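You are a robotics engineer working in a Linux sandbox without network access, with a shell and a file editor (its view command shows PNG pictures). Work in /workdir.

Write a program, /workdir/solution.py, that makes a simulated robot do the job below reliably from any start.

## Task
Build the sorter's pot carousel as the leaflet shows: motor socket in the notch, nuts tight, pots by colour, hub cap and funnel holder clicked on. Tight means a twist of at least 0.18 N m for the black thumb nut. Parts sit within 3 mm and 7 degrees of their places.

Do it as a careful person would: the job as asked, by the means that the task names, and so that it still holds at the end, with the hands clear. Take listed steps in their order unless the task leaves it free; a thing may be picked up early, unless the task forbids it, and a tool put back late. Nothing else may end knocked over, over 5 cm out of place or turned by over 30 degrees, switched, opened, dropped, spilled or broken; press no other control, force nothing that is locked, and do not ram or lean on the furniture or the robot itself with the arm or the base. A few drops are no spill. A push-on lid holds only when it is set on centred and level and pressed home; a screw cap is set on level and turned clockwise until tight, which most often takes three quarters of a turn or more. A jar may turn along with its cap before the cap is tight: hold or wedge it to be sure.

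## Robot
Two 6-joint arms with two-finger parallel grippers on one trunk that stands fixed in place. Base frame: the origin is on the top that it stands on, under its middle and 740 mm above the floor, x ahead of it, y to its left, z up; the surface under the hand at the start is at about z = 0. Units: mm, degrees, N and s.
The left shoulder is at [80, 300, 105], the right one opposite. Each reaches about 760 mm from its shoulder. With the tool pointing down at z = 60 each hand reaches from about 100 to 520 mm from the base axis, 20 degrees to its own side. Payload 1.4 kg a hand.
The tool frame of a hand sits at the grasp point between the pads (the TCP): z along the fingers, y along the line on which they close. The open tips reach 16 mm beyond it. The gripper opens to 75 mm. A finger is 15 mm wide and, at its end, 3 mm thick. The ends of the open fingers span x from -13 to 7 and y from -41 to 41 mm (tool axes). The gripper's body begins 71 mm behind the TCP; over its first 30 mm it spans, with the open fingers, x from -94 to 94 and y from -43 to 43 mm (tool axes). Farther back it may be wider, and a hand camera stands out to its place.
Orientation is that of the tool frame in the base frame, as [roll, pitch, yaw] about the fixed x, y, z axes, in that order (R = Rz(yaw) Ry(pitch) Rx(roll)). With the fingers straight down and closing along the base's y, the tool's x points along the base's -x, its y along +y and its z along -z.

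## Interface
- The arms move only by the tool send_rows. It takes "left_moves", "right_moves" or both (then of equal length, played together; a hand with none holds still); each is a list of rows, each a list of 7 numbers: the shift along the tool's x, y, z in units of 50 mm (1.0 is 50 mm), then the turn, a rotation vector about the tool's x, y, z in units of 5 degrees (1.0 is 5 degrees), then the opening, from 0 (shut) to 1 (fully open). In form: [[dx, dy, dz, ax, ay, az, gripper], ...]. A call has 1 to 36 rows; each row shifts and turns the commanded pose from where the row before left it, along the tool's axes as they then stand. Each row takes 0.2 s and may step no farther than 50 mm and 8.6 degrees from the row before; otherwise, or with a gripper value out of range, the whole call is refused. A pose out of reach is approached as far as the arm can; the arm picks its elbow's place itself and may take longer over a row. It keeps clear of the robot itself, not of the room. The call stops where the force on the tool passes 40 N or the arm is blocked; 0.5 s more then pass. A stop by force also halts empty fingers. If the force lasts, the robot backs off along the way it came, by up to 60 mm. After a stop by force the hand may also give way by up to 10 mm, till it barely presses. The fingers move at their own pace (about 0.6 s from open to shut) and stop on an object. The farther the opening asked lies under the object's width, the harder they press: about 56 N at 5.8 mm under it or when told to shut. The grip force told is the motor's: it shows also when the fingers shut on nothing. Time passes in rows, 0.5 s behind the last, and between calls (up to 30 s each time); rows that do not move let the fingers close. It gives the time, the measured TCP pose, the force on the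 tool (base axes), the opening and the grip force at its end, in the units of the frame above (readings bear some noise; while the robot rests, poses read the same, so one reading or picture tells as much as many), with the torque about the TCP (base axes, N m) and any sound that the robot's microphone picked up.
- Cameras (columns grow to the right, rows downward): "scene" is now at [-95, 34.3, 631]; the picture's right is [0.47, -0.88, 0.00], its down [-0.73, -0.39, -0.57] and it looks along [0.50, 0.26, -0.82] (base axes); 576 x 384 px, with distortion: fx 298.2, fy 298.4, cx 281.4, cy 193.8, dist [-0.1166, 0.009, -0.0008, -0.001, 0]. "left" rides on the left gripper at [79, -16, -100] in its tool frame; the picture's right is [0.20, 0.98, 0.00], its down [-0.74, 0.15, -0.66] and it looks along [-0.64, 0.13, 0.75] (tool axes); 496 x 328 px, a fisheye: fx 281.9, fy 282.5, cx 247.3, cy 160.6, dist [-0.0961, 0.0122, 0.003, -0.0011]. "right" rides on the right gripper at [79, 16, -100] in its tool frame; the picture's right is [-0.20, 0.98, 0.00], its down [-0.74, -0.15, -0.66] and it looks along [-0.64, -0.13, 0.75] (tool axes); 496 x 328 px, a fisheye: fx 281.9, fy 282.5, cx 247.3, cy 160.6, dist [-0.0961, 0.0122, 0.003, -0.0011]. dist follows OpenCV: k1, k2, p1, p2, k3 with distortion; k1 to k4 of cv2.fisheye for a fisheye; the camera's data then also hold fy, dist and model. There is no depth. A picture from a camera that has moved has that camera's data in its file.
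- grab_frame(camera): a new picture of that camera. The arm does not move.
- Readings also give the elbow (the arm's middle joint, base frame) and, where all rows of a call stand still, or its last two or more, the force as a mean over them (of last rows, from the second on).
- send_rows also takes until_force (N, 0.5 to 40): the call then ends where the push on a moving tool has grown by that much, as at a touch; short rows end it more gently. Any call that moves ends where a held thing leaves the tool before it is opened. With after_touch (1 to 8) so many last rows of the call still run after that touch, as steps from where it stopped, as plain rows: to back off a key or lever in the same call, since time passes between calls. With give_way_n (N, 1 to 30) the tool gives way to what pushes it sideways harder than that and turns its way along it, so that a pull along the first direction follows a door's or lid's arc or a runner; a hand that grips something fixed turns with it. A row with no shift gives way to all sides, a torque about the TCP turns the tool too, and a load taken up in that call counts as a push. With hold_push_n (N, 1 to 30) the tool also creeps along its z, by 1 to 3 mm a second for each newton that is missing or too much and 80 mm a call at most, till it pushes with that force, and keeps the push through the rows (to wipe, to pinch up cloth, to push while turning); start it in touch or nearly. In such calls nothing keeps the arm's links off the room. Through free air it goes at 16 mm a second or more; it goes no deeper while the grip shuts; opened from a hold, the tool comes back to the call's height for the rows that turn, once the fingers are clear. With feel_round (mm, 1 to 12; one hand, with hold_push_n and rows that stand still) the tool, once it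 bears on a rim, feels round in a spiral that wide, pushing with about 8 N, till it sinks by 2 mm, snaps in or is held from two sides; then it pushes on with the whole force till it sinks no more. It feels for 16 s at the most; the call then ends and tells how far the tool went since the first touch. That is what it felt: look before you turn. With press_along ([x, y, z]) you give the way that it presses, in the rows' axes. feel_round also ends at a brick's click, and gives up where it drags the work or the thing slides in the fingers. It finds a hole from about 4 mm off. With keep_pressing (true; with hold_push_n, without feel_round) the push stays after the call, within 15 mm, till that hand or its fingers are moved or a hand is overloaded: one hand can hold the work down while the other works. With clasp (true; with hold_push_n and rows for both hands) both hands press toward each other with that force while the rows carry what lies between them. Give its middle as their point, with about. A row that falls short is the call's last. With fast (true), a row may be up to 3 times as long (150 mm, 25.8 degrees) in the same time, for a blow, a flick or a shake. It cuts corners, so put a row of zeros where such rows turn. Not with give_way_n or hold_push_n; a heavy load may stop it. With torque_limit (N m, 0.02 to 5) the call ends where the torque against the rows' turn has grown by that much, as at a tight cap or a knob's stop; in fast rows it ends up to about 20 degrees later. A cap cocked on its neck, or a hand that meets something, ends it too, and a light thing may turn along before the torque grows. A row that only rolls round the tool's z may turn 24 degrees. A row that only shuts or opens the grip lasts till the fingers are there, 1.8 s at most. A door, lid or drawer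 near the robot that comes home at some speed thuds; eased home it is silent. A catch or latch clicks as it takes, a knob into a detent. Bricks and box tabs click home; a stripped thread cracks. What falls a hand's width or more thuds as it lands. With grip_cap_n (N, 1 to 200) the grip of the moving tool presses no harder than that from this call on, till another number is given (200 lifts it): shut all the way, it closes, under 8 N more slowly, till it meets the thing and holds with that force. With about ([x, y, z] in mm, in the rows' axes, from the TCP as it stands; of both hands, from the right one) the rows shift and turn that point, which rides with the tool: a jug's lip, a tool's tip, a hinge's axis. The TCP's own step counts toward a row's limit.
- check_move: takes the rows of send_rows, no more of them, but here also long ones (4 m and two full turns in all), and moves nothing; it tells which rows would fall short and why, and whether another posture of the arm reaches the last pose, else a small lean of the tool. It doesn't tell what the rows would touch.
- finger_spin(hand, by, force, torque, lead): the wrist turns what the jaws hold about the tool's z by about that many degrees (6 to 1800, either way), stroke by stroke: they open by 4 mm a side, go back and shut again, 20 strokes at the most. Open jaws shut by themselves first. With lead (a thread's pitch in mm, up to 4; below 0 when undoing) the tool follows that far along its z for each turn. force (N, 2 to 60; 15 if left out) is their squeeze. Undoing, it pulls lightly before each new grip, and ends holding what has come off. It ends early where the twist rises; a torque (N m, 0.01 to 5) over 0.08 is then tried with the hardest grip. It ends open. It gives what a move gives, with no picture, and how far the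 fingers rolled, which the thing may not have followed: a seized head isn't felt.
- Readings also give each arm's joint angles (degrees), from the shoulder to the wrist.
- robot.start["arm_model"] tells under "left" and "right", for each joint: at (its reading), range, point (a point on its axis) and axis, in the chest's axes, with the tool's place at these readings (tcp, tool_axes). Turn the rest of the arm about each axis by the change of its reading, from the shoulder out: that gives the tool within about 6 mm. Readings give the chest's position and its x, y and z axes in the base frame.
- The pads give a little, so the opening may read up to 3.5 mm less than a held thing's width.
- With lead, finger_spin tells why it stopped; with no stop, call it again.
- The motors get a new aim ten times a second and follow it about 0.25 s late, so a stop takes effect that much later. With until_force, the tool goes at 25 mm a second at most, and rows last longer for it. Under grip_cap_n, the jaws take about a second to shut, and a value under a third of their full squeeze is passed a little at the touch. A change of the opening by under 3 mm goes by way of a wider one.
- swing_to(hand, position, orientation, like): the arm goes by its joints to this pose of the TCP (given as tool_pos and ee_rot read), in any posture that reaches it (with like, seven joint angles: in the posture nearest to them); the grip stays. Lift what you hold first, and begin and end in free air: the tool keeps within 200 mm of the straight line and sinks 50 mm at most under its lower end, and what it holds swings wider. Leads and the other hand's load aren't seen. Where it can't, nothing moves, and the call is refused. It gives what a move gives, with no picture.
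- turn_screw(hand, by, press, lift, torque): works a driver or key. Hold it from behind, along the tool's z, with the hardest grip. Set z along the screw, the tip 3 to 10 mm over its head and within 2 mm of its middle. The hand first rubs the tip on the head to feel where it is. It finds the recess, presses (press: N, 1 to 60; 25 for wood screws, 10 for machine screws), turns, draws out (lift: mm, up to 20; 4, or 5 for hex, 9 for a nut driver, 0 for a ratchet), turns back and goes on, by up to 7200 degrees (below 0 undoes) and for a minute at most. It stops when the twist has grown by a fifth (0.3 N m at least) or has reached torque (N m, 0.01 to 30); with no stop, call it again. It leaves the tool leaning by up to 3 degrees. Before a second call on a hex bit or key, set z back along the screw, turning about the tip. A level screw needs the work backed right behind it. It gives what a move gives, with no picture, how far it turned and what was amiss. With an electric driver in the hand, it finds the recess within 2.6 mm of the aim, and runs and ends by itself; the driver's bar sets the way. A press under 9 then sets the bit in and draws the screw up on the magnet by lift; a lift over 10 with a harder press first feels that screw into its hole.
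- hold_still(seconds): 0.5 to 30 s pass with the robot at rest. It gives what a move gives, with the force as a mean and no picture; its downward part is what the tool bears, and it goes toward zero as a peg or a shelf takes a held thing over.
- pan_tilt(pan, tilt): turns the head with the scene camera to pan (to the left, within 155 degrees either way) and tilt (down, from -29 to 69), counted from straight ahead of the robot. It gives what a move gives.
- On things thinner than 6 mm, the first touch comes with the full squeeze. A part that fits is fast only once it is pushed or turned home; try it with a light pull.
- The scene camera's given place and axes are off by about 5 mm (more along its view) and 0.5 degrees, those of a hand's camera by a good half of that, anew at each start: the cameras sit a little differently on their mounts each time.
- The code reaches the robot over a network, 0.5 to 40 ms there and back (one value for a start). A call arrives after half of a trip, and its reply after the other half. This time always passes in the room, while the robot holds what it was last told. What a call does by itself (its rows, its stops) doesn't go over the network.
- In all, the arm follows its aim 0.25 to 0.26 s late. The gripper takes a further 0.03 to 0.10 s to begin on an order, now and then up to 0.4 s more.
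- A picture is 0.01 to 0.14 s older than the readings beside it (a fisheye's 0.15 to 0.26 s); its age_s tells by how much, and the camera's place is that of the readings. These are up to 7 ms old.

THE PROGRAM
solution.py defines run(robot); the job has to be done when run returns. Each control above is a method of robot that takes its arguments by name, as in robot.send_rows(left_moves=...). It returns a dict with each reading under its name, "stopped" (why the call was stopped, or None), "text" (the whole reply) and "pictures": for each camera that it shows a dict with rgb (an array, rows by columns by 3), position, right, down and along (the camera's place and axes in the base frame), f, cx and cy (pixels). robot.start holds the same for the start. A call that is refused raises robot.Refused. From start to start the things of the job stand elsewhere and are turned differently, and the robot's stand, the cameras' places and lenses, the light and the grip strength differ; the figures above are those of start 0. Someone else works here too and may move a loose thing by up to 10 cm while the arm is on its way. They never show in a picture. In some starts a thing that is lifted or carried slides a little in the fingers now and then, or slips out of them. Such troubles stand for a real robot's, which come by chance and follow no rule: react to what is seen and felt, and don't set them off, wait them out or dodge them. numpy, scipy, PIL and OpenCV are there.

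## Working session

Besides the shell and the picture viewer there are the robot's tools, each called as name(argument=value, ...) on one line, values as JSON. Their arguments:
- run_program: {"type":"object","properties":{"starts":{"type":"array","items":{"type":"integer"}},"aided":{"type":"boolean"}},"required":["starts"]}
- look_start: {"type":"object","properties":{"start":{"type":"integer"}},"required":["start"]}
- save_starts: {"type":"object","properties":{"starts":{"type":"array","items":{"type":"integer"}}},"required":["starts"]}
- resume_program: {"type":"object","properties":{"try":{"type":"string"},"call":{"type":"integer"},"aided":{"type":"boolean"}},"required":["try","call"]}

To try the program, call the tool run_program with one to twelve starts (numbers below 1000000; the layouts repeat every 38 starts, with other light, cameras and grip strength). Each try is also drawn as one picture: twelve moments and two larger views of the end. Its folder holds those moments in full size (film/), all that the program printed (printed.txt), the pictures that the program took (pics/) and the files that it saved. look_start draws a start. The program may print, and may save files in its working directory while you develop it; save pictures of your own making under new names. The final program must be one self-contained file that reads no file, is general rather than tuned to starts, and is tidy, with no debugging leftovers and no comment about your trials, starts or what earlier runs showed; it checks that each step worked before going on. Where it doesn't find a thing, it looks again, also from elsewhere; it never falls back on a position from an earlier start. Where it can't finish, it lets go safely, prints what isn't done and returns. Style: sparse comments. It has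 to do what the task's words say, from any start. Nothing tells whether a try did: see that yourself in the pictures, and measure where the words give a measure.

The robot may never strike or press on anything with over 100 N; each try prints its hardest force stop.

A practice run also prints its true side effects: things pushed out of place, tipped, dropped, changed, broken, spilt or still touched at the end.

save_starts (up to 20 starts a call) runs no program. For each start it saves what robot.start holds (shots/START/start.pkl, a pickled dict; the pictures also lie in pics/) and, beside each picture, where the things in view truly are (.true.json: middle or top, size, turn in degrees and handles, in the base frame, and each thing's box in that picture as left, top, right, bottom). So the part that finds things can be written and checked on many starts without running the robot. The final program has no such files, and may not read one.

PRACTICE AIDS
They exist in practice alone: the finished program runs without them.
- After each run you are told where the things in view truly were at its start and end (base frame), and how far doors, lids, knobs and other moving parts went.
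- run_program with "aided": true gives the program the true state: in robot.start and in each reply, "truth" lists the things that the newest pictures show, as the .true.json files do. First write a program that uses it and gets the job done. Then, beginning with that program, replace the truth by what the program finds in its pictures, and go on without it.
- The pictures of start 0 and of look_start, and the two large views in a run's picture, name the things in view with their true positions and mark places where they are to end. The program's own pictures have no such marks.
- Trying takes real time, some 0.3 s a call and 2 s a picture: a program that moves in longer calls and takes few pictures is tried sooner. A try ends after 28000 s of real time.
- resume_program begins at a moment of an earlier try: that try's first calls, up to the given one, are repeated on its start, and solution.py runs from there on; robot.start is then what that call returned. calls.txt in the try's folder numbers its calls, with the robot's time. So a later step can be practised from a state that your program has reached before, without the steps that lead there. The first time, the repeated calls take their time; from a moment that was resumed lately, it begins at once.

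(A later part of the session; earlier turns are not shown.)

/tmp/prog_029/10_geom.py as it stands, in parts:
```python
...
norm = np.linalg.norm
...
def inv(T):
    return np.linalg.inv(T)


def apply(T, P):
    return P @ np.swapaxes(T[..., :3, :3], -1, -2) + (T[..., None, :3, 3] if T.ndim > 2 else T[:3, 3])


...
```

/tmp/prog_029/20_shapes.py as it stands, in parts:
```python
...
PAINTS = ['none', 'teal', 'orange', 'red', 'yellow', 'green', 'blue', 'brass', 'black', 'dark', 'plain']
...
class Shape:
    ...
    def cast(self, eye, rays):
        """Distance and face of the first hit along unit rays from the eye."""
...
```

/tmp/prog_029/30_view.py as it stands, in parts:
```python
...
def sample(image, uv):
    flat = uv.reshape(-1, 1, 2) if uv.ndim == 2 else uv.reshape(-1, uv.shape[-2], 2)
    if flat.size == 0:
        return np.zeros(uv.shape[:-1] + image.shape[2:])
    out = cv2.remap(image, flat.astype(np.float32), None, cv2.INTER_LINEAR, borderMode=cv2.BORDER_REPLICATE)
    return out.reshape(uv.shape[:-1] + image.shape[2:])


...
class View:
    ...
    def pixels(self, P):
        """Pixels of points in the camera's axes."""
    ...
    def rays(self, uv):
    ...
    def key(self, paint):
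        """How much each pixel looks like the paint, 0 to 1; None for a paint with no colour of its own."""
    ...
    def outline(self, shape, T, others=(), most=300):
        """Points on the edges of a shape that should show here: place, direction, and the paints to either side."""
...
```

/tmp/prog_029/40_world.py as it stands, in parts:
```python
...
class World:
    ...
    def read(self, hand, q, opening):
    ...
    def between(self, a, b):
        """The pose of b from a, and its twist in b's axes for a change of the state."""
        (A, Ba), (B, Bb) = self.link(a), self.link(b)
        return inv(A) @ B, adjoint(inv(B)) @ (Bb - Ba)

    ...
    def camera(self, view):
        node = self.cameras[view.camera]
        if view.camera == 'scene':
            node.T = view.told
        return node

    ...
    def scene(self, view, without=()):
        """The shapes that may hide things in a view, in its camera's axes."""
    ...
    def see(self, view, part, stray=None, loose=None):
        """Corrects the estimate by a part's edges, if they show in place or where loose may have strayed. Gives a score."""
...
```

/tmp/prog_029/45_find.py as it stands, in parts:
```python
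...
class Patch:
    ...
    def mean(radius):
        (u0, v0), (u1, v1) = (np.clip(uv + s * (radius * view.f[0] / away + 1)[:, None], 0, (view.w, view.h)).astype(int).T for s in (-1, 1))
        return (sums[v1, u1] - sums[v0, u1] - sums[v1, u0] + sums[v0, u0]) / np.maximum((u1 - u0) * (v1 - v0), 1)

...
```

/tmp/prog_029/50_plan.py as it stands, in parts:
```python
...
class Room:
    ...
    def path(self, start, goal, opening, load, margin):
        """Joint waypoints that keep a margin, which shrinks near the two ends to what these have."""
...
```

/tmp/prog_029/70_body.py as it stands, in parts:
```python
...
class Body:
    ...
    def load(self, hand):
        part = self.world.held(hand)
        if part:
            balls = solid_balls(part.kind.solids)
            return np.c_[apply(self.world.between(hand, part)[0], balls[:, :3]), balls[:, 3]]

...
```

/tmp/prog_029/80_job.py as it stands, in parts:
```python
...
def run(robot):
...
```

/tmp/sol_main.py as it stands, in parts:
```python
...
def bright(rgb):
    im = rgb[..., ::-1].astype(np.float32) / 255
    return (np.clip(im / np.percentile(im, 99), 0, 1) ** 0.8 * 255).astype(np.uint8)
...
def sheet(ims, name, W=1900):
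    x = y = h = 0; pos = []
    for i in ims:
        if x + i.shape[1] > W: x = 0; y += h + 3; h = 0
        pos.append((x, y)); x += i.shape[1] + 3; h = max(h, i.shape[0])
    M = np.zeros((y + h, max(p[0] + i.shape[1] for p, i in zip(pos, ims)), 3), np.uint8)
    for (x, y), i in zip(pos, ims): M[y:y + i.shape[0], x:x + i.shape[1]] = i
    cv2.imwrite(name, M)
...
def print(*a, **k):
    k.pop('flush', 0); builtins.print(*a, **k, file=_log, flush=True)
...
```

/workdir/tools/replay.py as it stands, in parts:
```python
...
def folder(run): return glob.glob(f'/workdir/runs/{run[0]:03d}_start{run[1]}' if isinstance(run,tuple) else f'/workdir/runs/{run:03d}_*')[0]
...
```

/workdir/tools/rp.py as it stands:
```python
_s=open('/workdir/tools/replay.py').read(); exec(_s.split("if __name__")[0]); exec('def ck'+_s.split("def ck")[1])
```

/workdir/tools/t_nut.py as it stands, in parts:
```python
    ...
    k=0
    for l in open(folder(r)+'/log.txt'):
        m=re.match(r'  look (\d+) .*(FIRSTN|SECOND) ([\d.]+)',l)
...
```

View /workdir/view/a.png

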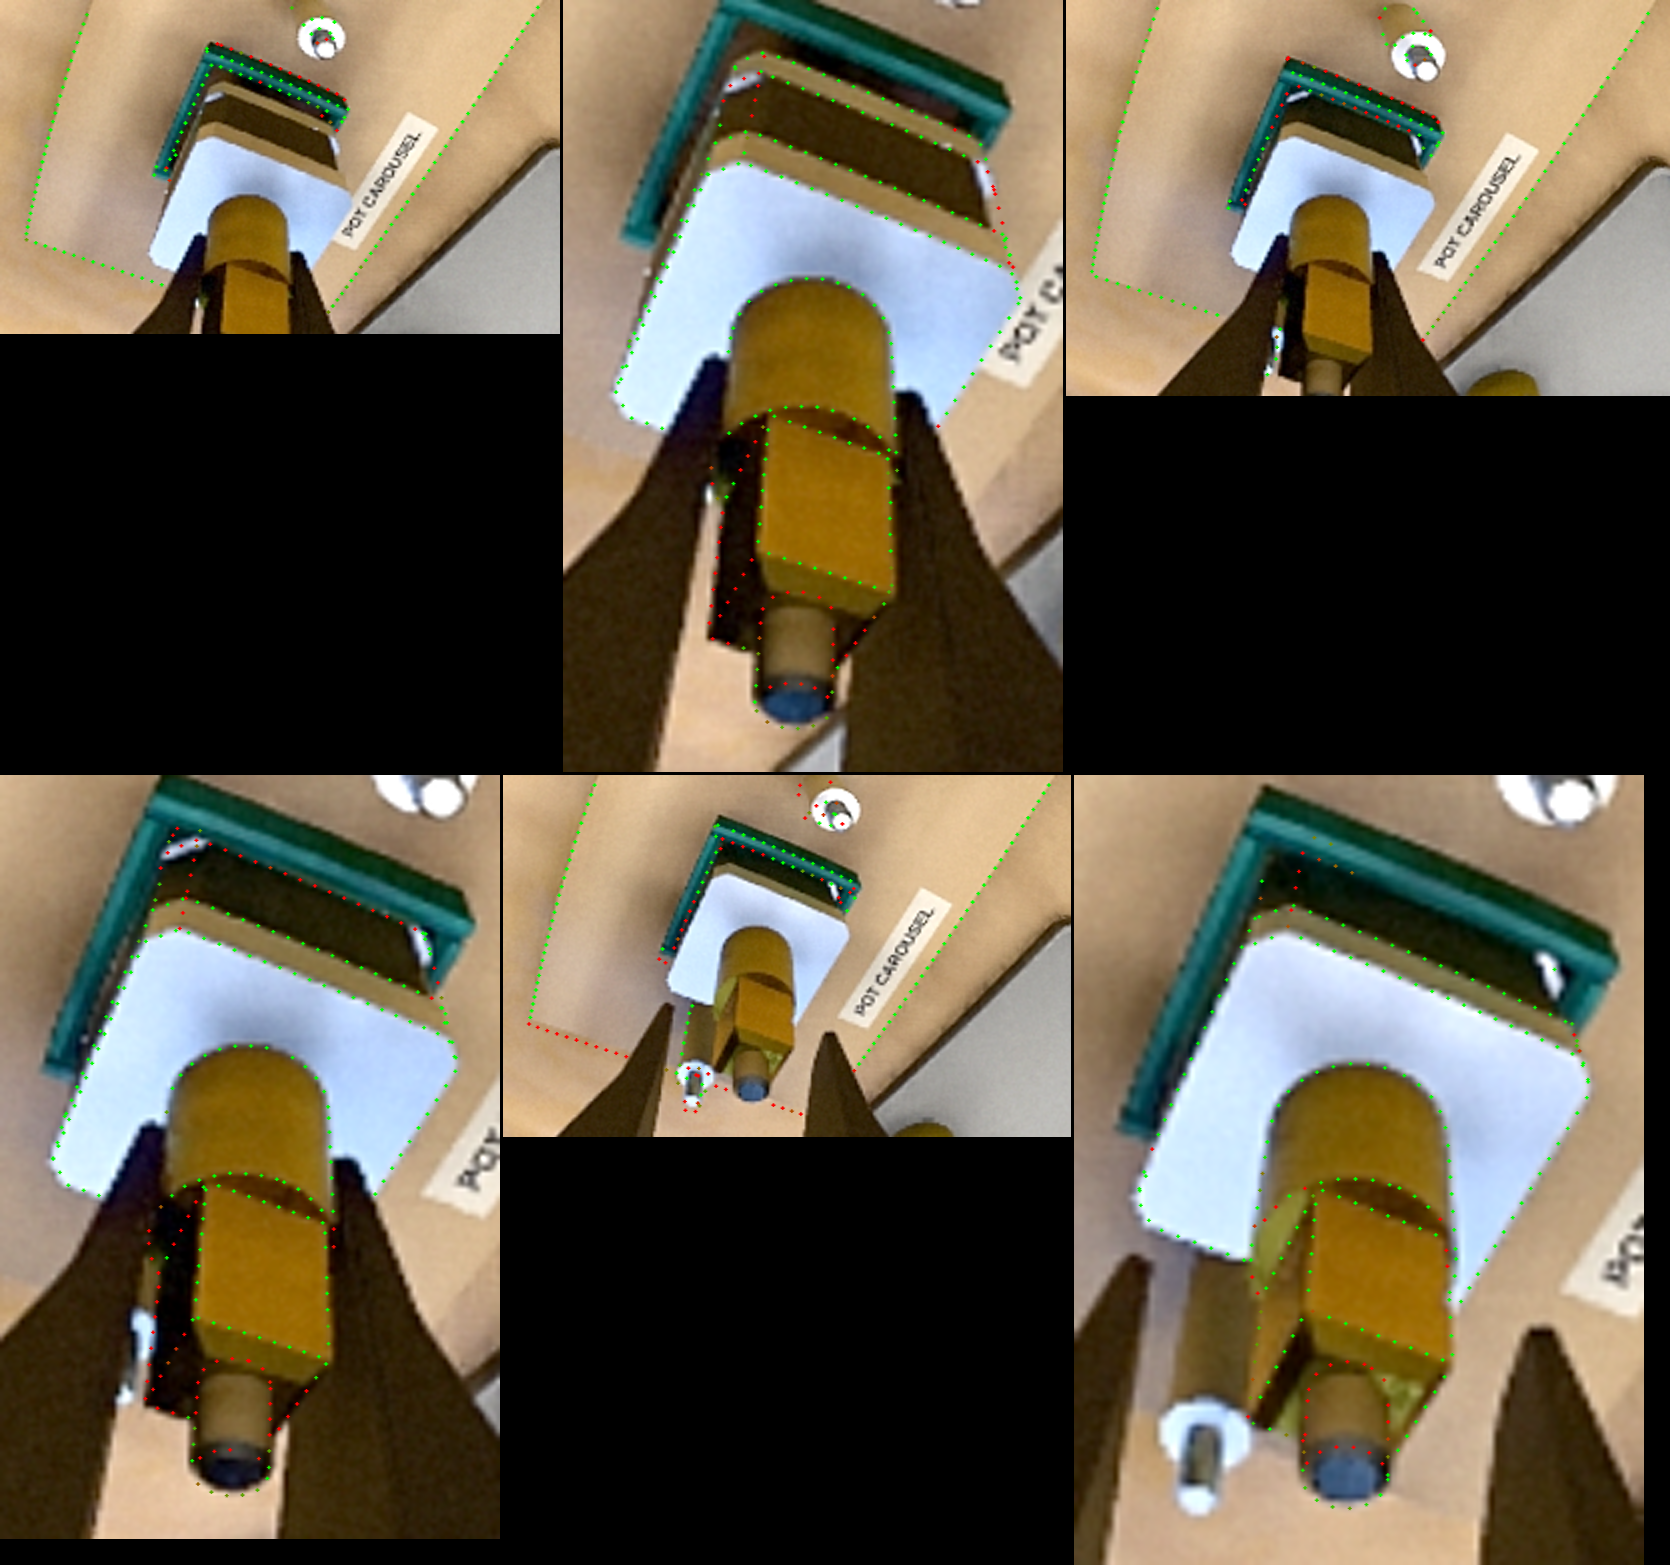

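```bash
cd /workdir && export OMP_NUM_THREADS=1 OPENBLAS_NUM_THREADS=1 && cat tools/dims.py; cat > /tmp/a.py <<'E'
exec(open('/workdir/tools/rp.py').read())
def crop(run,n,part,pt,R,sc=7):
    w,v,d=load(run,n); b=w.parts[part]
    w.see(v,b)
    T=w.between(w.camera(v),b)[0]; c=v.pixels(apply(T,np.array(pt,float))); r=int(R*v.f[0]/norm(apply(T,np.array(pt,float))))
    sc=540/(2*r)
    M=np.float32([[sc,0,-(c[0]-r)*sc],[0,sc,-(c[1]-r)*sc]])
    im=cv2.warpAffine(bright(v.rgb),M,(540,540),flags=cv2.INTER_CUBIC)
    P,al,pa=v.outline(b.kind.shape,T,w.scene(v,[b]),900)
    for u in v.pixels(apply(T,P)): cv2.circle(im,tuple(((M@np.r_[u,1])*16).astype(int)),14,(255,0,255),-1,cv2.LINE_AA,4)
    e=inv(T)[:3,3].round(); cv2.putText(im,f'{run[1]}:{n} eye {e}',(5,20),0,.6,(255,255,0),2)
    return im
sheet([crop(r,n,'base',(0,0,28),42) for r,n in [((29,113),40),((29,105),37),((29,83),40),((29,85),35),((29,93),43),((29,96),31)]],'view/a.png',1700)
E
python3 /tmp/a.py
```

```text
exec(open('/workdir/tools/replay.py').read().replace('__main__','x'))
def fitdims(make,p0,views,steps=(.8,.4,.2,.1),stray=np.array([1,1,.5,1,1,1.]),fixed=()):
    """views: (run,n,part). make(name,**p) gives a Shape."""
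    D=[]
    for run,n,k in views:
        w,v,d=load(run,n);p=w.parts[k];T,B=w.between(w.camera(v),p)
        D.append([k,v,T,B@w.P@B.T+np.diag(stray**2),w.scene(v,[p]),T])
    def cost(p,keep=False):
        tot=0
        for e in D:
            k,v,T,prior,others,last=e;sh=make(k,**p)
            if keep: f=v.refine(sh,T,prior,others)
            else: f=Fit(v,T,untwist(inv(T)@last),prior,lambda y:v.outline(sh,T@twist(y),others),1.2)
            if f is None or f.count==0: continue
            if keep: e[5]=f.T
            P,al,pa=v.outline(sh,f.T,others);uv,n,J=v.traces(f.T,P,al);d,s,keyed=v.match(uv,n,pa,.8)
            tot+=np.mean(np.exp(-d**2/.6)*ramp(s,.05,.3))-.004*f.surprise
        return tot/len(D)
    p=dict(p0);cost(p,True)
    for st in steps:
        for rep in range(2):
            best=cost(p)
            for key in p:
                if key in fixed: continue
                for sg in (1,-1):
                    moved=False
                    while True:
                        t={**p,key:p[key]+sg*st};c=cost(t)
                        if c>best+1e-4: p,best,moved=t,c,True
                        else: break
                    if moved: break
            cost(p,True)
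        print(st,round(best,3),{k:round(x,2) for k,x in p.items()},flush=True)
    return p
def show(views,stray=MOVED*.3,size=500):
    ims=[]
    for run,n,k in views:
        w,v,d=load(run,n);i=diag(w,v,w.parts[k],stray);ims.append(cv2.resize(i,None,fx=size/max(i.shape),fy=size/max(i.shape)))
    sheet(ims,'view/a.png',1600)
```

View /workdir/view/a.png

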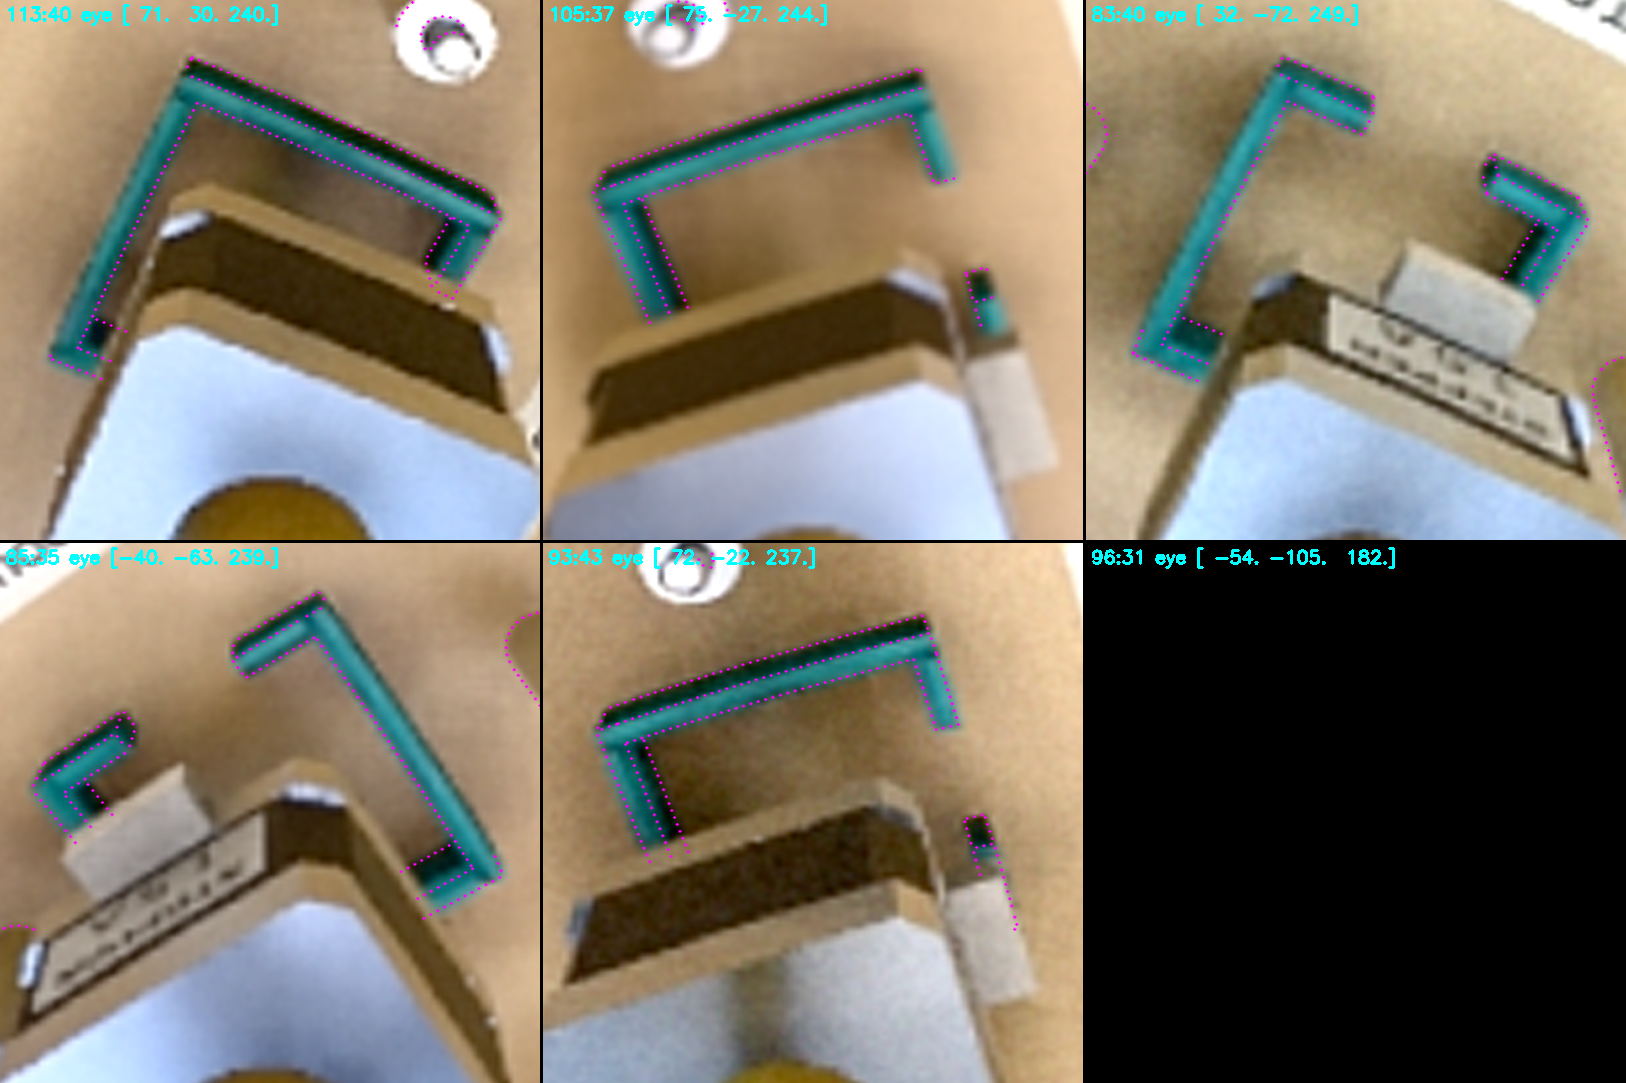

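```bash
cd /workdir && export OMP_NUM_THREADS=1 OPENBLAS_NUM_THREADS=1 && cat > /tmp/a.py <<'E'
exec(open('/workdir/tools/rp.py').read())
import re
def sample_faces(run,n,name):
    w,v,d=load(run,n); b=w.parts[name]
    if not w.see(v,b): return
    uv=np.dstack(np.mgrid[:v.h:2,:v.w:2][::-1]).reshape(-1,2).astype(float)
    sc=w.scene(v); T=w.between(w.camera(v),b)[0]
    dist,paint,normal,which=cast(sc,v.rays(uv))
    H,W=len(range(0,v.h,2)),len(range(0,v.w,2))
    up=normal@T[:3,2]
    out=[]
    for nm,m in (('side',(paint==PAINTS.index('teal'))&(abs(up)<.3)),('dark',paint==PAINTS.index('dark'))):
        m=cv2.erode(m.reshape(H,W).astype(np.uint8),np.ones((2,2))).ravel()>0
        if m.sum()>8:
            px=sample(v.img,uv[m]); k=sample(v.key('teal'),uv[m]); lo=px.max(1)<=np.percentile(px.max(1),40)
            out.append(f'{nm} {np.median(px[lo],0).round(3)} key {k.mean():.2f}')
    print(run[1],n,*out)
np.set_printoptions(precision=3)
for f in sorted(glob.glob('runs/029_*')+glob.glob('runs/026_*')):
    r=(int(f[5:8]),int(f.split('start')[1])); t=open(f+'/log.txt').read()
    n=int(re.search(r'\[(\d+)\] gate 13.4',t)[1]); sample_faces(r,n,'base')
E
python3 /tmp/a.py
```

```text
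41 42 side [0.008 0.125 0.074] key 0.56 dark [0.074 0.048 0.018] key 0.00
45 41 side [0.033 0.267 0.221] key 0.98 dark [0.094 0.066 0.022] key 0.00
52 49 side [0.071 0.253 0.195] key 0.86 dark [0.167 0.126 0.08 ] key 0.01
54 46 side [0.031 0.228 0.186] key 0.94 dark [0.053 0.044 0.02 ] key 0.01
57 44 side [0.102 0.399 0.408] key 1.00 dark [0.125 0.111 0.123] key 0.00
62 42 side [0.047 0.313 0.287] key 0.94 dark [0.114 0.08  0.049] key 0.01
66 42 side [0.062 0.325 0.288] key 0.98 dark [0.135 0.1   0.055] key 0.00
69 39 side [0.019 0.267 0.215] key 0.96 dark [0.141 0.102 0.03 ] key 0.00
102 40 side [0.071 0.355 0.355] key 1.00 dark [0.093 0.08  0.085] key 0.00
105 44 side [0.014 0.158 0.099] key 0.75 dark [0.106 0.064 0.022] key 0.03
111 56 side [0.05  0.334 0.324] key 0.96 dark [0.099 0.066 0.042] key 0.01
113 47 side [0.016 0.155 0.058] key 0.43 dark [0.113 0.07  0.011] key 0.00
80 48 side [0.024 0.275 0.224] key 0.99 dark [0.115 0.081 0.032] key 0.00
83 47 side [0.057 0.354 0.316] key 0.99 dark [0.142 0.105 0.037] key 0.00
85 42 side [0.021 0.197 0.162] key 0.98 dark [0.116 0.071 0.023] key 0.00
87 45 side [0.02  0.225 0.183] key 0.91 dark [0.134 0.098 0.046] key 0.00
93 50 side [0.004 0.127 0.086] key 0.78 dark [0.099 0.057 0.017] key 0.00
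94 40 side [0.039 0.197 0.147] key 0.87 dark [0.114 0.085 0.058] key 0.02
96 38 side [0.027 0.197 0.15 ] key 0.86 dark [0.083 0.075 0.058] key 0.00
97 44 side [0.027 0.227 0.198] key 0.98 dark [0.115 0.084 0.027] key 0.02
```

```bash
cd /workdir && cat prog/45_find.py; sed -n 262,300p prog/50_plan.py
```

```text
# ---------------------------------------------------------------- finding things anywhere

RESTS = {'funnel': [(0, 360), (180, 360), (73.3, 20), (61.6, 20)], 'motor': [(0, 360)]}
BERTHS = {'plate': (-8, 35, 12, 30), 'funnel': (88, -88, 8, 14)}
RIMS = {'leaflet': ([shift(x) @ ry(-63) for x in (500, 520, 540)], rounded(148, 210, 1, 0, 2), ry(90) @ shift(0, 0, -148), [0]),
        'basket': ([shift(0, 0, 80)], rounded(170, 130, 25, 0, 4), shift(0, 0, -80), range(-9, 10, 3)),
        'tray': ([shift(0, 0, 8)], rounded(140, 145, 12, 0), shift(0, 0, -8), range(-8, 9, 2)),
        'turntable': ([shift(0, 0, 7)], ring(88, 0), shift(0, 0, -7), [0])}


def sort_of(part):
    return part.name.split()[-1]


def blur(image, sigma):
    return cv2.GaussianBlur(image.astype(np.float32), (0, 0), sigma)


def correlate(image, template):
    return cv2.matchTemplate(image.astype(np.float32), template.astype(np.float32), cv2.TM_CCORR)


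def resting(shape, T, floor):
    """The pose T, raised or lowered till the shape touches the floor."""
    return shift(0, 0, floor - apply(T, shape.points)[..., 2].min(-1)) @ T


def floor_at(world, p, part=None):
    """The height of what lies under a point, and how far it is from there to a tray's rim."""
    floor, rim = 0.0, 99.0
    for tray in world.known():
        if sort_of(tray) == 'tray':
            at = apply(inv(world.pose(tray)), np.r_[p[:2], 0])[:2]
            outside = (np.abs(at) - (139, 144)).max()
            floor, rim = 4.0 if outside < 0 else floor, min(rim, abs(outside))
            if tray.name == 'white tray' and part and part.name in BERTHS:
                *middle, height, reach = BERTHS[part.name]
                floor = height if norm(at - middle) < reach else floor
    return floor, rim


def on_level(eye, rays, z):
    return eye + rays * ((z - eye[2]) / np.minimum(rays[..., 2], -1e-3))[..., None]


def edge_chart(world, views, plane, step):
    """All views laid on a plane: its grid, the edges' doubled directions, the saturation, and where any view shows it."""
    grid = np.dstack(np.meshgrid(np.arange(-60, 750, step), np.arange(-900, 901, step), [0.0]))
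    total, seen = np.zeros((*grid.shape[:2], 3), np.float32), np.zeros(grid.shape[:2], np.float32)
    for view in views:
        C = apply(inv(world.pose(world.camera(view))) @ plane, grid)
        uv, coarse = view.pixels(C), C[::4, ::4].reshape(-1, 3)
        free = cast(world.scene(view), unit(coarse))[0] > norm(coarse, axis=1) - 25
        free = cv2.resize(free.reshape(C[::4, ::4].shape[:2]).astype(np.float32), C.shape[1::-1])
        shown = view.shows(uv) & (free > 0.95) & (C[..., 2] > 0.3 * norm(C, axis=2))
        tone, saturation = blur(sample(view.tone, np.clip(uv, -9, 999)), 0.7), sample(view.hsv, np.clip(uv, -9, 999))[..., 1]
        gx, gy = cv2.Sobel(tone, -1, 1, 0) / 4, cv2.Sobel(tone, -1, 0, 1) / 4
        power = np.sqrt((gx * gx + gy * gy).sum(2)) + 1e-6
        weight = 1 / power / (power + 0.06)
        total += np.dstack([(gx * gx - gy * gy).sum(2) * weight, 2 * (gx * gy).sum(2) * weight, saturation]) * shown[..., None]
        seen += shown
    return grid, *np.moveaxis(total / np.maximum(seen, 1)[..., None], 2, 0), np.minimum(seen, 1)


def find_by_rim(world, views, part, allowed, step=3.0):
    """Scores and poses for a thing with no colour of its own, by its rim among the edges."""
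    planes, loop, offset, yaws = RIMS[sort_of(part)]
    found, n = [], int(norm(loop, axis=1).max() / step) + 4
    for plane in planes:
        grid, cosine, sine, saturation, seen = edge_chart(world, views, plane, step)
        places = apply(plane, grid + offset[:3, 3])
        coloured = cv2.blur(ramp(saturation, 0.18, 0.32) * seen, (n, n)) / (cv2.blur(seen, (n, n)) + 0.01)
        fitting = allowed(places) * (np.abs(places[..., 2]) < 15) * (1 - 0.6 * ramp(coloured, 0.45, 0.85))
        for yaw in yaws:
            A, sides = apply(rz(yaw), loop)[:, :2] / step, np.zeros((4, 2 * n + 1, 2 * n + 1, 3), np.float32)
            for a, b in zip(A, np.roll(A, 1, 0)):
                x, y = unit(b - a)
                cv2.line(sides[round(np.arctan2(y, x) * 2 / np.pi) % 4], *np.round([a + n, b + n]).astype(int).tolist(),
                         (y * y - x * x, -2 * x * y, 1))
            scores = []
            for side in sides:
                c, s, shown = (cv2.filter2D(chart, -1, blur(side[..., k], 0.9) / side[..., 2].sum(), borderType=cv2.BORDER_CONSTANT)
                               for k, chart in enumerate((cosine, sine, seen)))
                scores.append((c + s + 0.05) / (0.25 + 0.8 * shown))
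            score = (np.mean(scores, 0) + np.min(scores, 0)) / 2 * fitting
            for _ in range(3):
                at = np.unravel_index(np.argmax(score), score.shape)
                found.append((score[at], plane @ shift(*grid[at]) @ rz(yaw) @ offset))
                score[norm(grid - grid[at], axis=2) < 130] = 0
    return sorted(found, key=lambda f: -f[0])


class Patch:
    """A small square picture of a paint's key round a point in the room, less what known things account for."""
    SIZE, MORE = 20, 12

    def __init__(self, world, view, scene, paint, point, reach):
        self.camera, self.paint = world.pose(world.camera(view)), PAINTS.index(paint)
        centre = apply(inv(self.camera), point)
        step = max(reach / norm(centre) / (self.SIZE - 5), 0.5 / view.f[0])
        right = unit(np.cross((0, 1, 0), centre))
        grid = np.arange(-self.SIZE - self.MORE, self.SIZE + self.MORE + 1) * step
        self.rays = unit(unit(centre) + grid[None, :, None] * right + grid[:, None, None] * np.cross(unit(centre), right))
        uv, self.soft = view.pixels(self.rays), max(1 / (step * view.f[0]), 0.6)
        dist, paints = (a.reshape(uv.shape[:2]) for a in cast(scene, self.rays.reshape(-1, 3))[:2])
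        taken = cv2.dilate((paints == self.paint).astype(np.uint8), np.ones((3, 3)), iterations=int(2 * self.soft + 1))
        self.valid = view.shows(uv) & (dist > norm(centre) - 0.5 * reach) & (taken == 0)
        self.key = sample(view.key(paint), np.clip(uv, -9, 999)) * self.valid

    def match(self, shape, T, slide):
        """How well the shape's paint covers the key, slid by up to so many cells; its share in sight; the ray there."""
        rays = self.rays[self.MORE:-self.MORE, self.MORE:-self.MORE]
        dist, paints = cast([(shape, inv(self.camera) @ T)], rays.reshape(-1, 3))[:2]
        painted = (paints == self.paint).reshape(rays.shape[:2])
        model, around = blur(painted, self.soft), 0.5 + 0.5 * (blur(painted, 2 + self.soft) > 0.04)
        cut = slice(self.MORE - slide, len(self.key) - self.MORE + slide)
        key, valid = self.key[cut, cut], self.valid[cut, cut]
        both, shown = correlate(key, model), np.maximum(correlate(valid, model ** 2), 0) + 1e-3
        share = shown / ((model ** 2).sum() + 0.01)
        score = both / np.sqrt(shown * (np.maximum(correlate(key ** 2, around), 0) + 1e-3)) * ramp(both / shown, 0.1, 0.45)
        i, j = np.unravel_index(np.argmax(score * ramp(share, 0.1, 0.6)), score.shape)
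        ray = self.camera[:3, :3] @ self.rays[self.SIZE + self.MORE - slide + i, self.SIZE + self.MORE - slide + j]
        return score[i, j], min(share[i, j], 1.0), ray


def blobs(view, camera, scene, paint, height, reach, allowed):
    """Points at a height in the room where a paint stands out on about the right scale, and nothing known explains it."""
    key = blur(view.key(paint) * view.open, 0.8)
    uv = 2 * np.argwhere(key[::2, ::2] > 0.25)[:, ::-1]
    uv, sums = uv[::1 + len(uv) // 6000], cv2.integral(key)
    rays = view.rays(uv)
    points = on_level(camera[:3, 3], rays @ camera[:3, :3].T, height)
    away, (dist, paints) = norm(points - camera[:3, 3], axis=1), cast(scene, rays)[:2]

    def mean(radius):
        (u0, v0), (u1, v1) = (np.clip(uv + s * (radius * view.f[0] / away + 1)[:, None], 0, (view.w, view.h)).astype(int).T for s in (-1, 1))
        return (sums[v1, u1] - sums[v0, u1] - sums[v1, u0] + sums[v0, u0]) / np.maximum((u1 - u0) * (v1 - v0), 1)

    worth = key[uv[:, 1], uv[:, 0]] * (mean(0.5 * reach) - mean(1.8 * reach)) / (mean(0.5 * reach) + 0.1)
    worth *= allowed(points) & (dist > away - reach / 2) & (paints != PAINTS.index(paint))
    for _ in range(8):
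        if worth.max(initial=0) > 0.1:
            yield points[np.argmax(worth)]
            worth[norm(points - points[np.argmax(worth)], axis=1) < max(reach, 25)] = 0


def find_by_paint(world, views, part, shape, allowed):
    """Scores and poses for a coloured part: tries its ways to rest on each blob, then checks them in all views."""
    paint, found = part.kind.paint, []
    painted = shape.faces[shape.paint == PAINTS.index(paint)].reshape(-1, 3)
    anchor = (painted.min(0) + painted.max(0)) / 2
    reach = norm(painted - anchor, axis=1).max()
    step = {0: 360, 1: 12, 2: 12}.get(part.kind.turns)
    rests = [resting(shape, rz(yaw) @ ry(lean) @ shift(*-anchor), 0)
             for lean, step in RESTS.get(part.name, [(0, step)]) for yaw in range(0, 360 // (part.kind.turns or 1), step)]
    height = np.mean([apply(T, anchor)[2] for T in rests])
    scenes = [world.scene(view, world.family(part)) for view in views]
    for view, scene in zip(views, scenes):
        camera = world.pose(world.camera(view))
        for seed in blobs(view, camera, scene, paint, height + 2, reach, allowed):
            patch, eye, matches = Patch(world, view, scene, paint, seed, reach), camera[:3, 3], []
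            for T in rests:
                at = apply(T, anchor)
                floor = floor_at(world, on_level(eye, seed - eye, at[2] + 6), part)[0]
                score, share, ray = patch.match(shape, shift(*on_level(eye, seed - eye, at[2] + floor) - at) @ T, Patch.MORE)
                floor = floor_at(world, on_level(eye, ray, at[2] + 6), part)[0]
                matches.append((score * ramp(share, 0.1, 0.6), shift(*on_level(eye, ray, at[2] + floor) - at) @ T))
            found += sorted(matches, key=lambda f: -f[0])[:5]
    checked = []
    for first, T in distinct(sorted(found, key=lambda f: -f[0])[:60])[:12]:
        score, share = np.array([Patch(world, view, scene, paint, apply(T, anchor), reach).match(shape, T, 5)[:2]
                                 for view, scene in zip(views, scenes)]).T
        checked.append(((first * 0.5 + score @ share ** 2) / (0.55 + share @ share), T))
    return sorted(checked, key=lambda f: -f[0])


def distinct(found):
    kept = []
    for score, T in found:
        if all(norm(untwist(inv(other) @ T)) > 11 for _, other in kept):
            kept.append((score, T))
    return kept


def doubts(world, part, T):
    """How far off a part that was found may be: it lies flat unless it is at a tray's rim or stands on a point."""
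    rim = floor_at(world, apply(T, part.kind.shape.middle), part)[1]
    loose = not part.kind.rough and part.name != 'base' and rim < part.kind.shape.radius + 8
    lean = 10 if loose else 5 if part.name == 'funnel' else 0.3
    return np.array([9, 9, 6 if part.name == 'leaflet' else 3 if loose else 0.7, lean, lean, 3 if part.kind.rough else 9])


def find(world, views, part, near=None, barred=(), least=1.28):
    """Looks for a part all over the views, or near a point, and enters it in the estimate. Tells whether it is there."""
    def allowed(P):
        ok = (P[..., 0] > -40) & (P[..., 0] < 660) & (np.hypot(P[..., 0] - 60, np.abs(P[..., 1]) - 300) < 680)
        if near is not None:
            ok &= norm(P[..., :2] - near[:2], axis=-1) < 170
        for p, radius in barred:
            ok &= norm(P[..., :2] - p[:2], axis=-1) > radius
        return ok

    family = world.family(part)
    shape = joined([(p.kind.shape, np.eye(4) if p is part else world.between(part, p)[0]) for p in family])
    if part.kind.paint:
        found = distinct([f for f in find_by_paint(world, views, part, shape, allowed) if f[0] > 0.5])[:5]
    else:
        found = [f for f in find_by_rim(world, views, part, allowed)[:1] if f[0] > 0.3]
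    if part.name == 'turntable':
        found = [(score + 0.25, shift(0, 0, floor_at(world, T[:3, 3])[0]) @ T) for score, T in found]
    if part.name in ('turntable', 'motor'):
        found = [(score, T @ rz(yaw)) for score, T in found[:2] for yaw in range(0, 90, 10)]
    best = (0.0, None)
    for score, T in found:
        R, fits = np.kron(np.eye(2), T[:3, :3]), []
        for view in views:
            camera = world.pose(world.camera(view))
            fit = view.refine(shape, inv(camera) @ T, R.T @ np.diag(np.square(doubts(world, part, T) * 0.6)) @ R,
                              world.scene(view, family))
            fits += [(fit.count, fit.score, camera @ fit.T)] if fit and fit.count else []
        total = score + sum(count * value for count, value, _ in fits) / (sum(f[0] for f in fits) + 10)
        if total > best[0]:
            best = total, T
            count, value, fitted = max(fits, key=lambda f: f[0] * f[1] ** 3, default=(0, 0, T))
            if value > 0.6:
                best = total, shift(*fitted[:2, 3] - T[:2, 3], 0) @ T @ rz(heading(inv(T) @ fitted) if part.kind.turns else 0)
    total, T = best
    if total < least:
        return False
    if part.T is not None and part.name == 'motor':
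        T = T @ rz(90 * np.round(heading(inv(T) @ world.pose(part)) / 90))
    world.put(part, T, doubts(world, part, T))
    for view in views:
        world.see(view, part)
    return True


def survey(world, views, names):
    """Finds things in the given order: the big ones come first, as they hide and carry the small ones."""
    for name in names:
        part, plate = world.parts[name], world.parts['plate']
        trays = [(world.pose(p)[:3, 3], 255) for p in world.known() if sort_of(p) == 'tray' and p is not part]
        near = world.pose(plate)[:3, 3] if name == 'white tray' and plate.T is not None else None
        large = part.kind.rough
        find(world, views, part, near, trays if large and name != 'leaflet' else (), 1.0 if large else 1.28)


def label_votes(world, view, motor):
    """For the motor's four sides: how surely the pale label, which is over the socket, shows there or does not."""
    x, z = (a.ravel() for a in np.meshgrid(np.arange(-12, 13, 2.0), np.arange(14, 27, 1.5)))
    band, rim = np.c_[x, np.full(len(x), -21.3), z], np.c_[x, np.full((len(x), 2), (-21.3, 35))]
    votes = np.zeros(4)
    for k in range(4):
        T = world.between(world.camera(view), motor)[0] @ rz(90 * k)
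        C = apply(T, np.vstack([band, rim]))
        clear = view.shows(view.pixels(C)) & (cast(world.scene(view), unit(C))[0] > norm(C, axis=1) - 3)
        light = np.median(sample(view.img, np.clip(view.pixels(C), -9, 999)).max(1).reshape(2, -1), 1)
        facing = T[:3, 1] @ unit(C[0])
        weight = ramp(facing, 0.15, 0.33) * ramp(16 * facing * view.f[0] / norm(C[0]), 2.5, 5) * (clear.mean() > 0.85)
        votes[k] = weight * np.clip((light[0] / (light[1] + 0.01) - 0.49) / 0.045, -4, 4)
    return votes
    total, stop = first + last, None
    if total.min() > toll:
        put, get, extra = staging(world, rooms[0], part)
        down, up = (np.stack([grasps.best(grasps.costs(room, T, 20, False)) for room in rooms], 1) for T in (put, get))
        checked = set()
        while True:
            one = (up + last).min((1, 2)) + extra + toll
            onward = (down + one[:, None, None]).min(0)
            two = (up + onward).min((1, 2)) + extra + toll
            ways = first + down + np.minimum(one, two)[:, None, None]
            k = int(np.argmin(ways.min((1, 2))))
            if ways[k].min() >= total.min():
                break
            todo = {k}
            if two[k] < one[k]:
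                family = np.unravel_index(np.argmin(up[k] + onward), onward.shape)
                todo.add(int(np.argmin(down[:, family[0], family[1]] + one)))
            if todo <= checked:
                total, stop = ways[k], put[k]
                break
            for k in todo - checked:
                down[k], up[k] = ([grasps.best(grasps.costs(room, T[k], 20)) for room in rooms] for T in (put, get))
            checked |= todo
    if not np.isfinite(total.min()):
        raise Trouble(f'no grasp brings the {part.name} to its place')
    h, family = np.unravel_index(np.argmin(total), total.shape)
    k = int(np.argmin(np.where(grasps.family == family, pick[h], np.inf)))
    return world.hands[h], grasps.grip[k], grasps.pose[k], stop
```

```bash
cd /workdir && for s in 102 111 97 80; do echo == $s; awk '/^CK .* (first|second) nut/{p=1} /^CK .* turntable/{p=0} p' runs/029_start$s/log.txt | grep -E "gate|TROUBLE|leg|started" | sed -E 's/ +/ /g; s/gate 6.5//' | cut -c1-90 | head -$([ $s = 80 ] && echo 52 || echo 30) | paste - - ; done
```

```text
== 102
[101] leg first nut left False	[123]  [0. 1.] [0.43 0.86 3.47]
[128]  [ 0. -1.] [-1.83 -1.23 3.99]	[133]  [1.8 0. ] [ 2.31 -0.47 5.72]
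[138]  [-1.8 0. ] [-2.75 -0.82 4.44]	[143]  [2.01 2.01] [3.11 2.4 4.11]
[148]  [-2.01 -2.01] [-3.15 -1.31 4.17]	[149] started 2
[254] leg second nut right False	[278]  [0. 1.] [-1.59 0.55 5.96]
[283]  [ 0. -1.] [-0.14 -2.11 8.42]	[288]  [1.8 0. ] [ 0.55 -0.38 8.1 ]
[293]  [-1.8 0. ] [-1.22 -0.42 6.41]	[297]  [2.01 2.01] [1.63 2.31 6.3 ]
[302]  [-2.01 -2.01] [-1.31 -1.53 4.71]	[306]  [-2.01 2.01] [-2.1 1.34 6.76]
[311]  [ 2.01 -2.01] [ 2.24 -1.78 5.38]	[316]  [2.84 0. ] [ 3.11 -0.05 5.22]
[321]  [-2.84 0. ] [-2.75 0.53 5.95]	[326]  [0. 2.84] [2.47 2.69 7.47]
[330]  [-0. -2.84] [-0.71 -2.21 3.5 ]	[330] TROUBLE the second nut does not go on its stud
[338] leg second nut left False	[362]  [0. 1.] [0.22 0.53 3.22]
[366]  [ 0. -1.] [-0.29 -2.28 4.19]	[371]  [1.8 0. ] [ 2.96 -1.75 4.03]
[375]  [-1.8 0. ] [-1.6 0.7 3.01]	[380]  [2.01 2.01] [1.65 1.33 3.49]
[385]  [-2.01 -2.01] [-0.1 -2.18 2.59]	[390]  [-2.01 2.01] [-3.14 3.46 3.15]
== 111
[107] leg first nut right False	[126]  [0. 1.] [ 1.21 -0.08 5.03]
[131]  [ 0. -1.] [ 1.08 -0.13 5.03]	[132] started 2
[231] leg second nut right False	[255]  [0. 1.] [1.49 0.28 8.09]
[260]  [ 0. -1.] [ 0.69 -1.31 9.53]	[265]  [1.8 0. ] [0.9 1.26 6.75]
[270]  [-1.8 0. ] [-1.67 -1.27 5.31]	[273]  [2.01 2.01] [3.05 2.46 6.61]
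[278]  [-2.01 -2.01] [-2.12 -2.94 9.48]	[283]  [-2.01 2.01] [-1.55 1.69 8.11]
[288]  [ 2.01 -2.01] [ 1.93 -1.49 4.38]	[293]  [2.84 0. ] [3.35 0.27 7.22]
[298]  [-2.84 0. ] [-3.83 0.11 4.77]	[303]  [0. 2.84] [0.68 3.17 7.42]
[307]  [-0. -2.84] [ 0.43 -2.6 6.76]	[307] TROUBLE the second nut does not go on its stud
[315] leg second nut left False	[339]  [0. 1.] [-0.52 1.81 4.78]
[343]  [ 0. -1.] [ 1.37 -1.03 4.21]	[347]  [1.8 0. ] [ 1.68 -0.88 4.39]
[348] started 12	
== 97
[109] leg first nut right True	[127] leg first nut left False
[145]  [0. 1.] [0.12 1.14 5.49]	[149]  [ 0. -1.] [ 0.85 -1.37 4.89]
[154]  [1.8 0. ] [ 0.95 -1.41 4.96]	[155] started 2
[255] leg second nut left False	[273]  [0. 1.] [1.34 0.63 4.59]
[278]  [ 0. -1.] [1.6 0.29 3.36]	[283]  [1.8 0. ] [ 1.78 -0.09 5.75]
[288]  [-1.8 0. ] [-1.09 -0.29 4.58]	[293]  [2.01 2.01] [1.85 0.51 3.21]
[298]  [-2.01 -2.01] [-1. -2.64 5.25]	[302]  [-2.01 2.01] [-1.7 2.54 3.71]
[307]  [ 2.01 -2.01] [1.84 0.34 3.07]	[312]  [2.84 0. ] [2.07 0.42 2.95]
[317]  [-2.84 0. ] [-2.85 -0.14 4.52]	[322]  [0. 2.84] [-1.22 3.27 3.47]
[325]  [-0. -2.84] [-0.59 -3.09 4.71]	[325] TROUBLE the second nut does not go on its stud
[333] leg second nut left False	[351]  [0. 1.] [0.15 1.43 5.11]
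[356]  [ 0. -1.] [ 1.58 -0.23 3.74]	[359]  [1.8 0. ] [ 2.04 -0.05 5.39]
[364]  [-1.8 0. ] [-1.86 1.05 4.09]	[369]  [2.01 2.01] [2.1 0.01 3.53]
[370] started 12	
== 80
[96] leg first nut left False	[120]  [0. 1.] [0.51 1.23 2.93]
[125]  [ 0. -1.] [0.49 0.99 3.92]	[129]  [1.8 0. ] [0.77 1.13 2.98]
[134]  [-1.8 0. ] [0.64 1.1 3. ]	[139]  [2.01 2.01] [1.96 3.59 3.77]
[144]  [-2.01 -2.01] [-6.72 -7.59 13.96]	[149]  [-2.01 2.01] [-2.06 2.41 3.66]
[154]  [ 2.01 -2.01] [ 2.2 -1.87 3.69]	[157]  [2.84 0. ] [ 3.18 -0.37 3.61]
[162]  [-2.84 0. ] [-2.95 -1.37 3.71]	[167]  [0. 2.84] [0.84 1.4 3. ]
[172]  [-0. -2.84] [-0.57 -1.55 3.74]	[172] TROUBLE the first nut does not go on its stud
[181] leg first nut left False	[204]  [0. 1.] [ 0.39 -0.8 3.55]
[209]  [ 0. -1.] [ 0.4 -0.67 3.53]	[210] started 4
[310] leg second nut left False	[317] TROUBLE the left arm was stopped
[319] leg second nut left False	[325] TROUBLE the left arm was stopped
[331] leg second nut left False	[353]  [0. 1.] [-0.57 2.96 3.46]
[358]  [ 0. -1.] [-1.98 0.79 3.65]	[363]  [1.8 0. ] [1.52 1.94 2.74]
[368]  [-1.8 0. ] [-1.75 0.48 3.47]	[372]  [2.01 2.01] [1.43 2.03 2.75]
[377]  [-2.01 -2.01] [-1.46 -0.9 3.26]	[382]  [-2.01 2.01] [-1.58 2.16 3.38]
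[387]  [ 2.01 -2.01] [ 2.16 -0.97 3.25]	[390]  [2.84 0. ] [1.36 2.39 2.86]
[395]  [-2.84 0. ] [-0.73 -3.56 3.27]	[400]  [0. 2.84] [-0.8 3.87 3.84]
[405]  [-0. -2.84] [ 0.7 -2.24 3.27]	[405] TROUBLE the second nut does not go on its stud
[414] leg second nut left False	[435]  [0. 1.] [1.73 1.53 2.99]
[440]  [ 0. -1.] [-0.04 -1.01 3.45]	[445]  [1.8 0. ] [1.72 1.64 3.04]
[448]  [-1.8 0. ] [-2.94 0.59 3.91]	[453]  [2.01 2.01] [1.8 1.42 3.34]
[458]  [-2.01 -2.01] [-2.24 -0.76 3.83]	[461]  [-2.01 2.01] [-2.54 2.11 3.88]
[466]  [ 2.01 -2.01] [ 1.73 -1.25 3.5 ]	[471]  [2.84 0. ] [1.96 1.56 3.23]
[475]  [-2.84 0. ] [-3.35 0.59 4.11]	[480]  [0. 2.84] [2.03 1.58 3.22]
[485]  [-0. -2.84] [ 0.58 -3.11 3.6 ]	[485] TROUBLE the second nut does not go on its stud
[496] leg second nut left False	[514]  [0. 1.] [2.13 0.23 3.14]
```

```bash
cd /workdir && export OMP_NUM_THREADS=1 OPENBLAS_NUM_THREADS=1 && cat >> tools/rp.py <<'E'
def crop(run,n,part,pt,R,size=400,draw=(),dots=True,after=True):
    w,v,d=load(run,n); b=w.parts[part]
    if after:
        for k in draw: w.see(v,w.parts[k])
    T=w.between(w.camera(v),b)[0]; C=apply(T,np.array(pt,float)); c=v.pixels(C); r=R*v.f[0]/norm(C); sc=size/(2*r)
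    M=np.float32([[sc,0,-(c[0]-r)*sc],[0,sc,-(c[1]-r)*sc]])
    im=cv2.warpAffine(bright(v.rgb),M,(size,size),flags=cv2.INTER_CUBIC)
    for k,col in zip(draw if dots else (),[(255,0,255),(0,255,0),(255,255,0),(0,255,255)]):
        p=w.parts[k];T=w.between(w.camera(v),p)[0]
        P,al,pa=v.outline(p.kind.shape,T,w.scene(v,[p]),600)
        for u in v.pixels(apply(T,P)): cv2.circle(im,tuple(((M@np.r_[u,1])*16).astype(int)),12,col,-1,cv2.LINE_AA,4)
    cv2.putText(im,f'{run[1]}:{n}',(5,20),0,.6,(255,255,0),2)
    return im
E
cat > /tmp/a.py <<'E'
exec(open('/workdir/tools/rp.py').read())
L=[(80,125,'first nut'),(80,348,'second nut'),(80,358,'second nut'),(80,387,'second nut'),(102,273,'second nut'),(102,283,'second nut'),(111,250,'second nut'),(111,260,'second nut'),(97,268,'second nut'),(97,278,'second nut'),(97,307,'second nut'),(111,126,'first nut')]
import os
ims=[]
for s,n,k in L:
    while not os.path.exists(f'{folder((29,s))}/v{n}.pkl'): n+=1
    ims.append(crop((29,s),n,k,(0,0,4),40,410,(k,'plate','base')))
sheet(ims,'view/a.png',1700)
E
python3 /tmp/a.py
```

```text
(no output)
```

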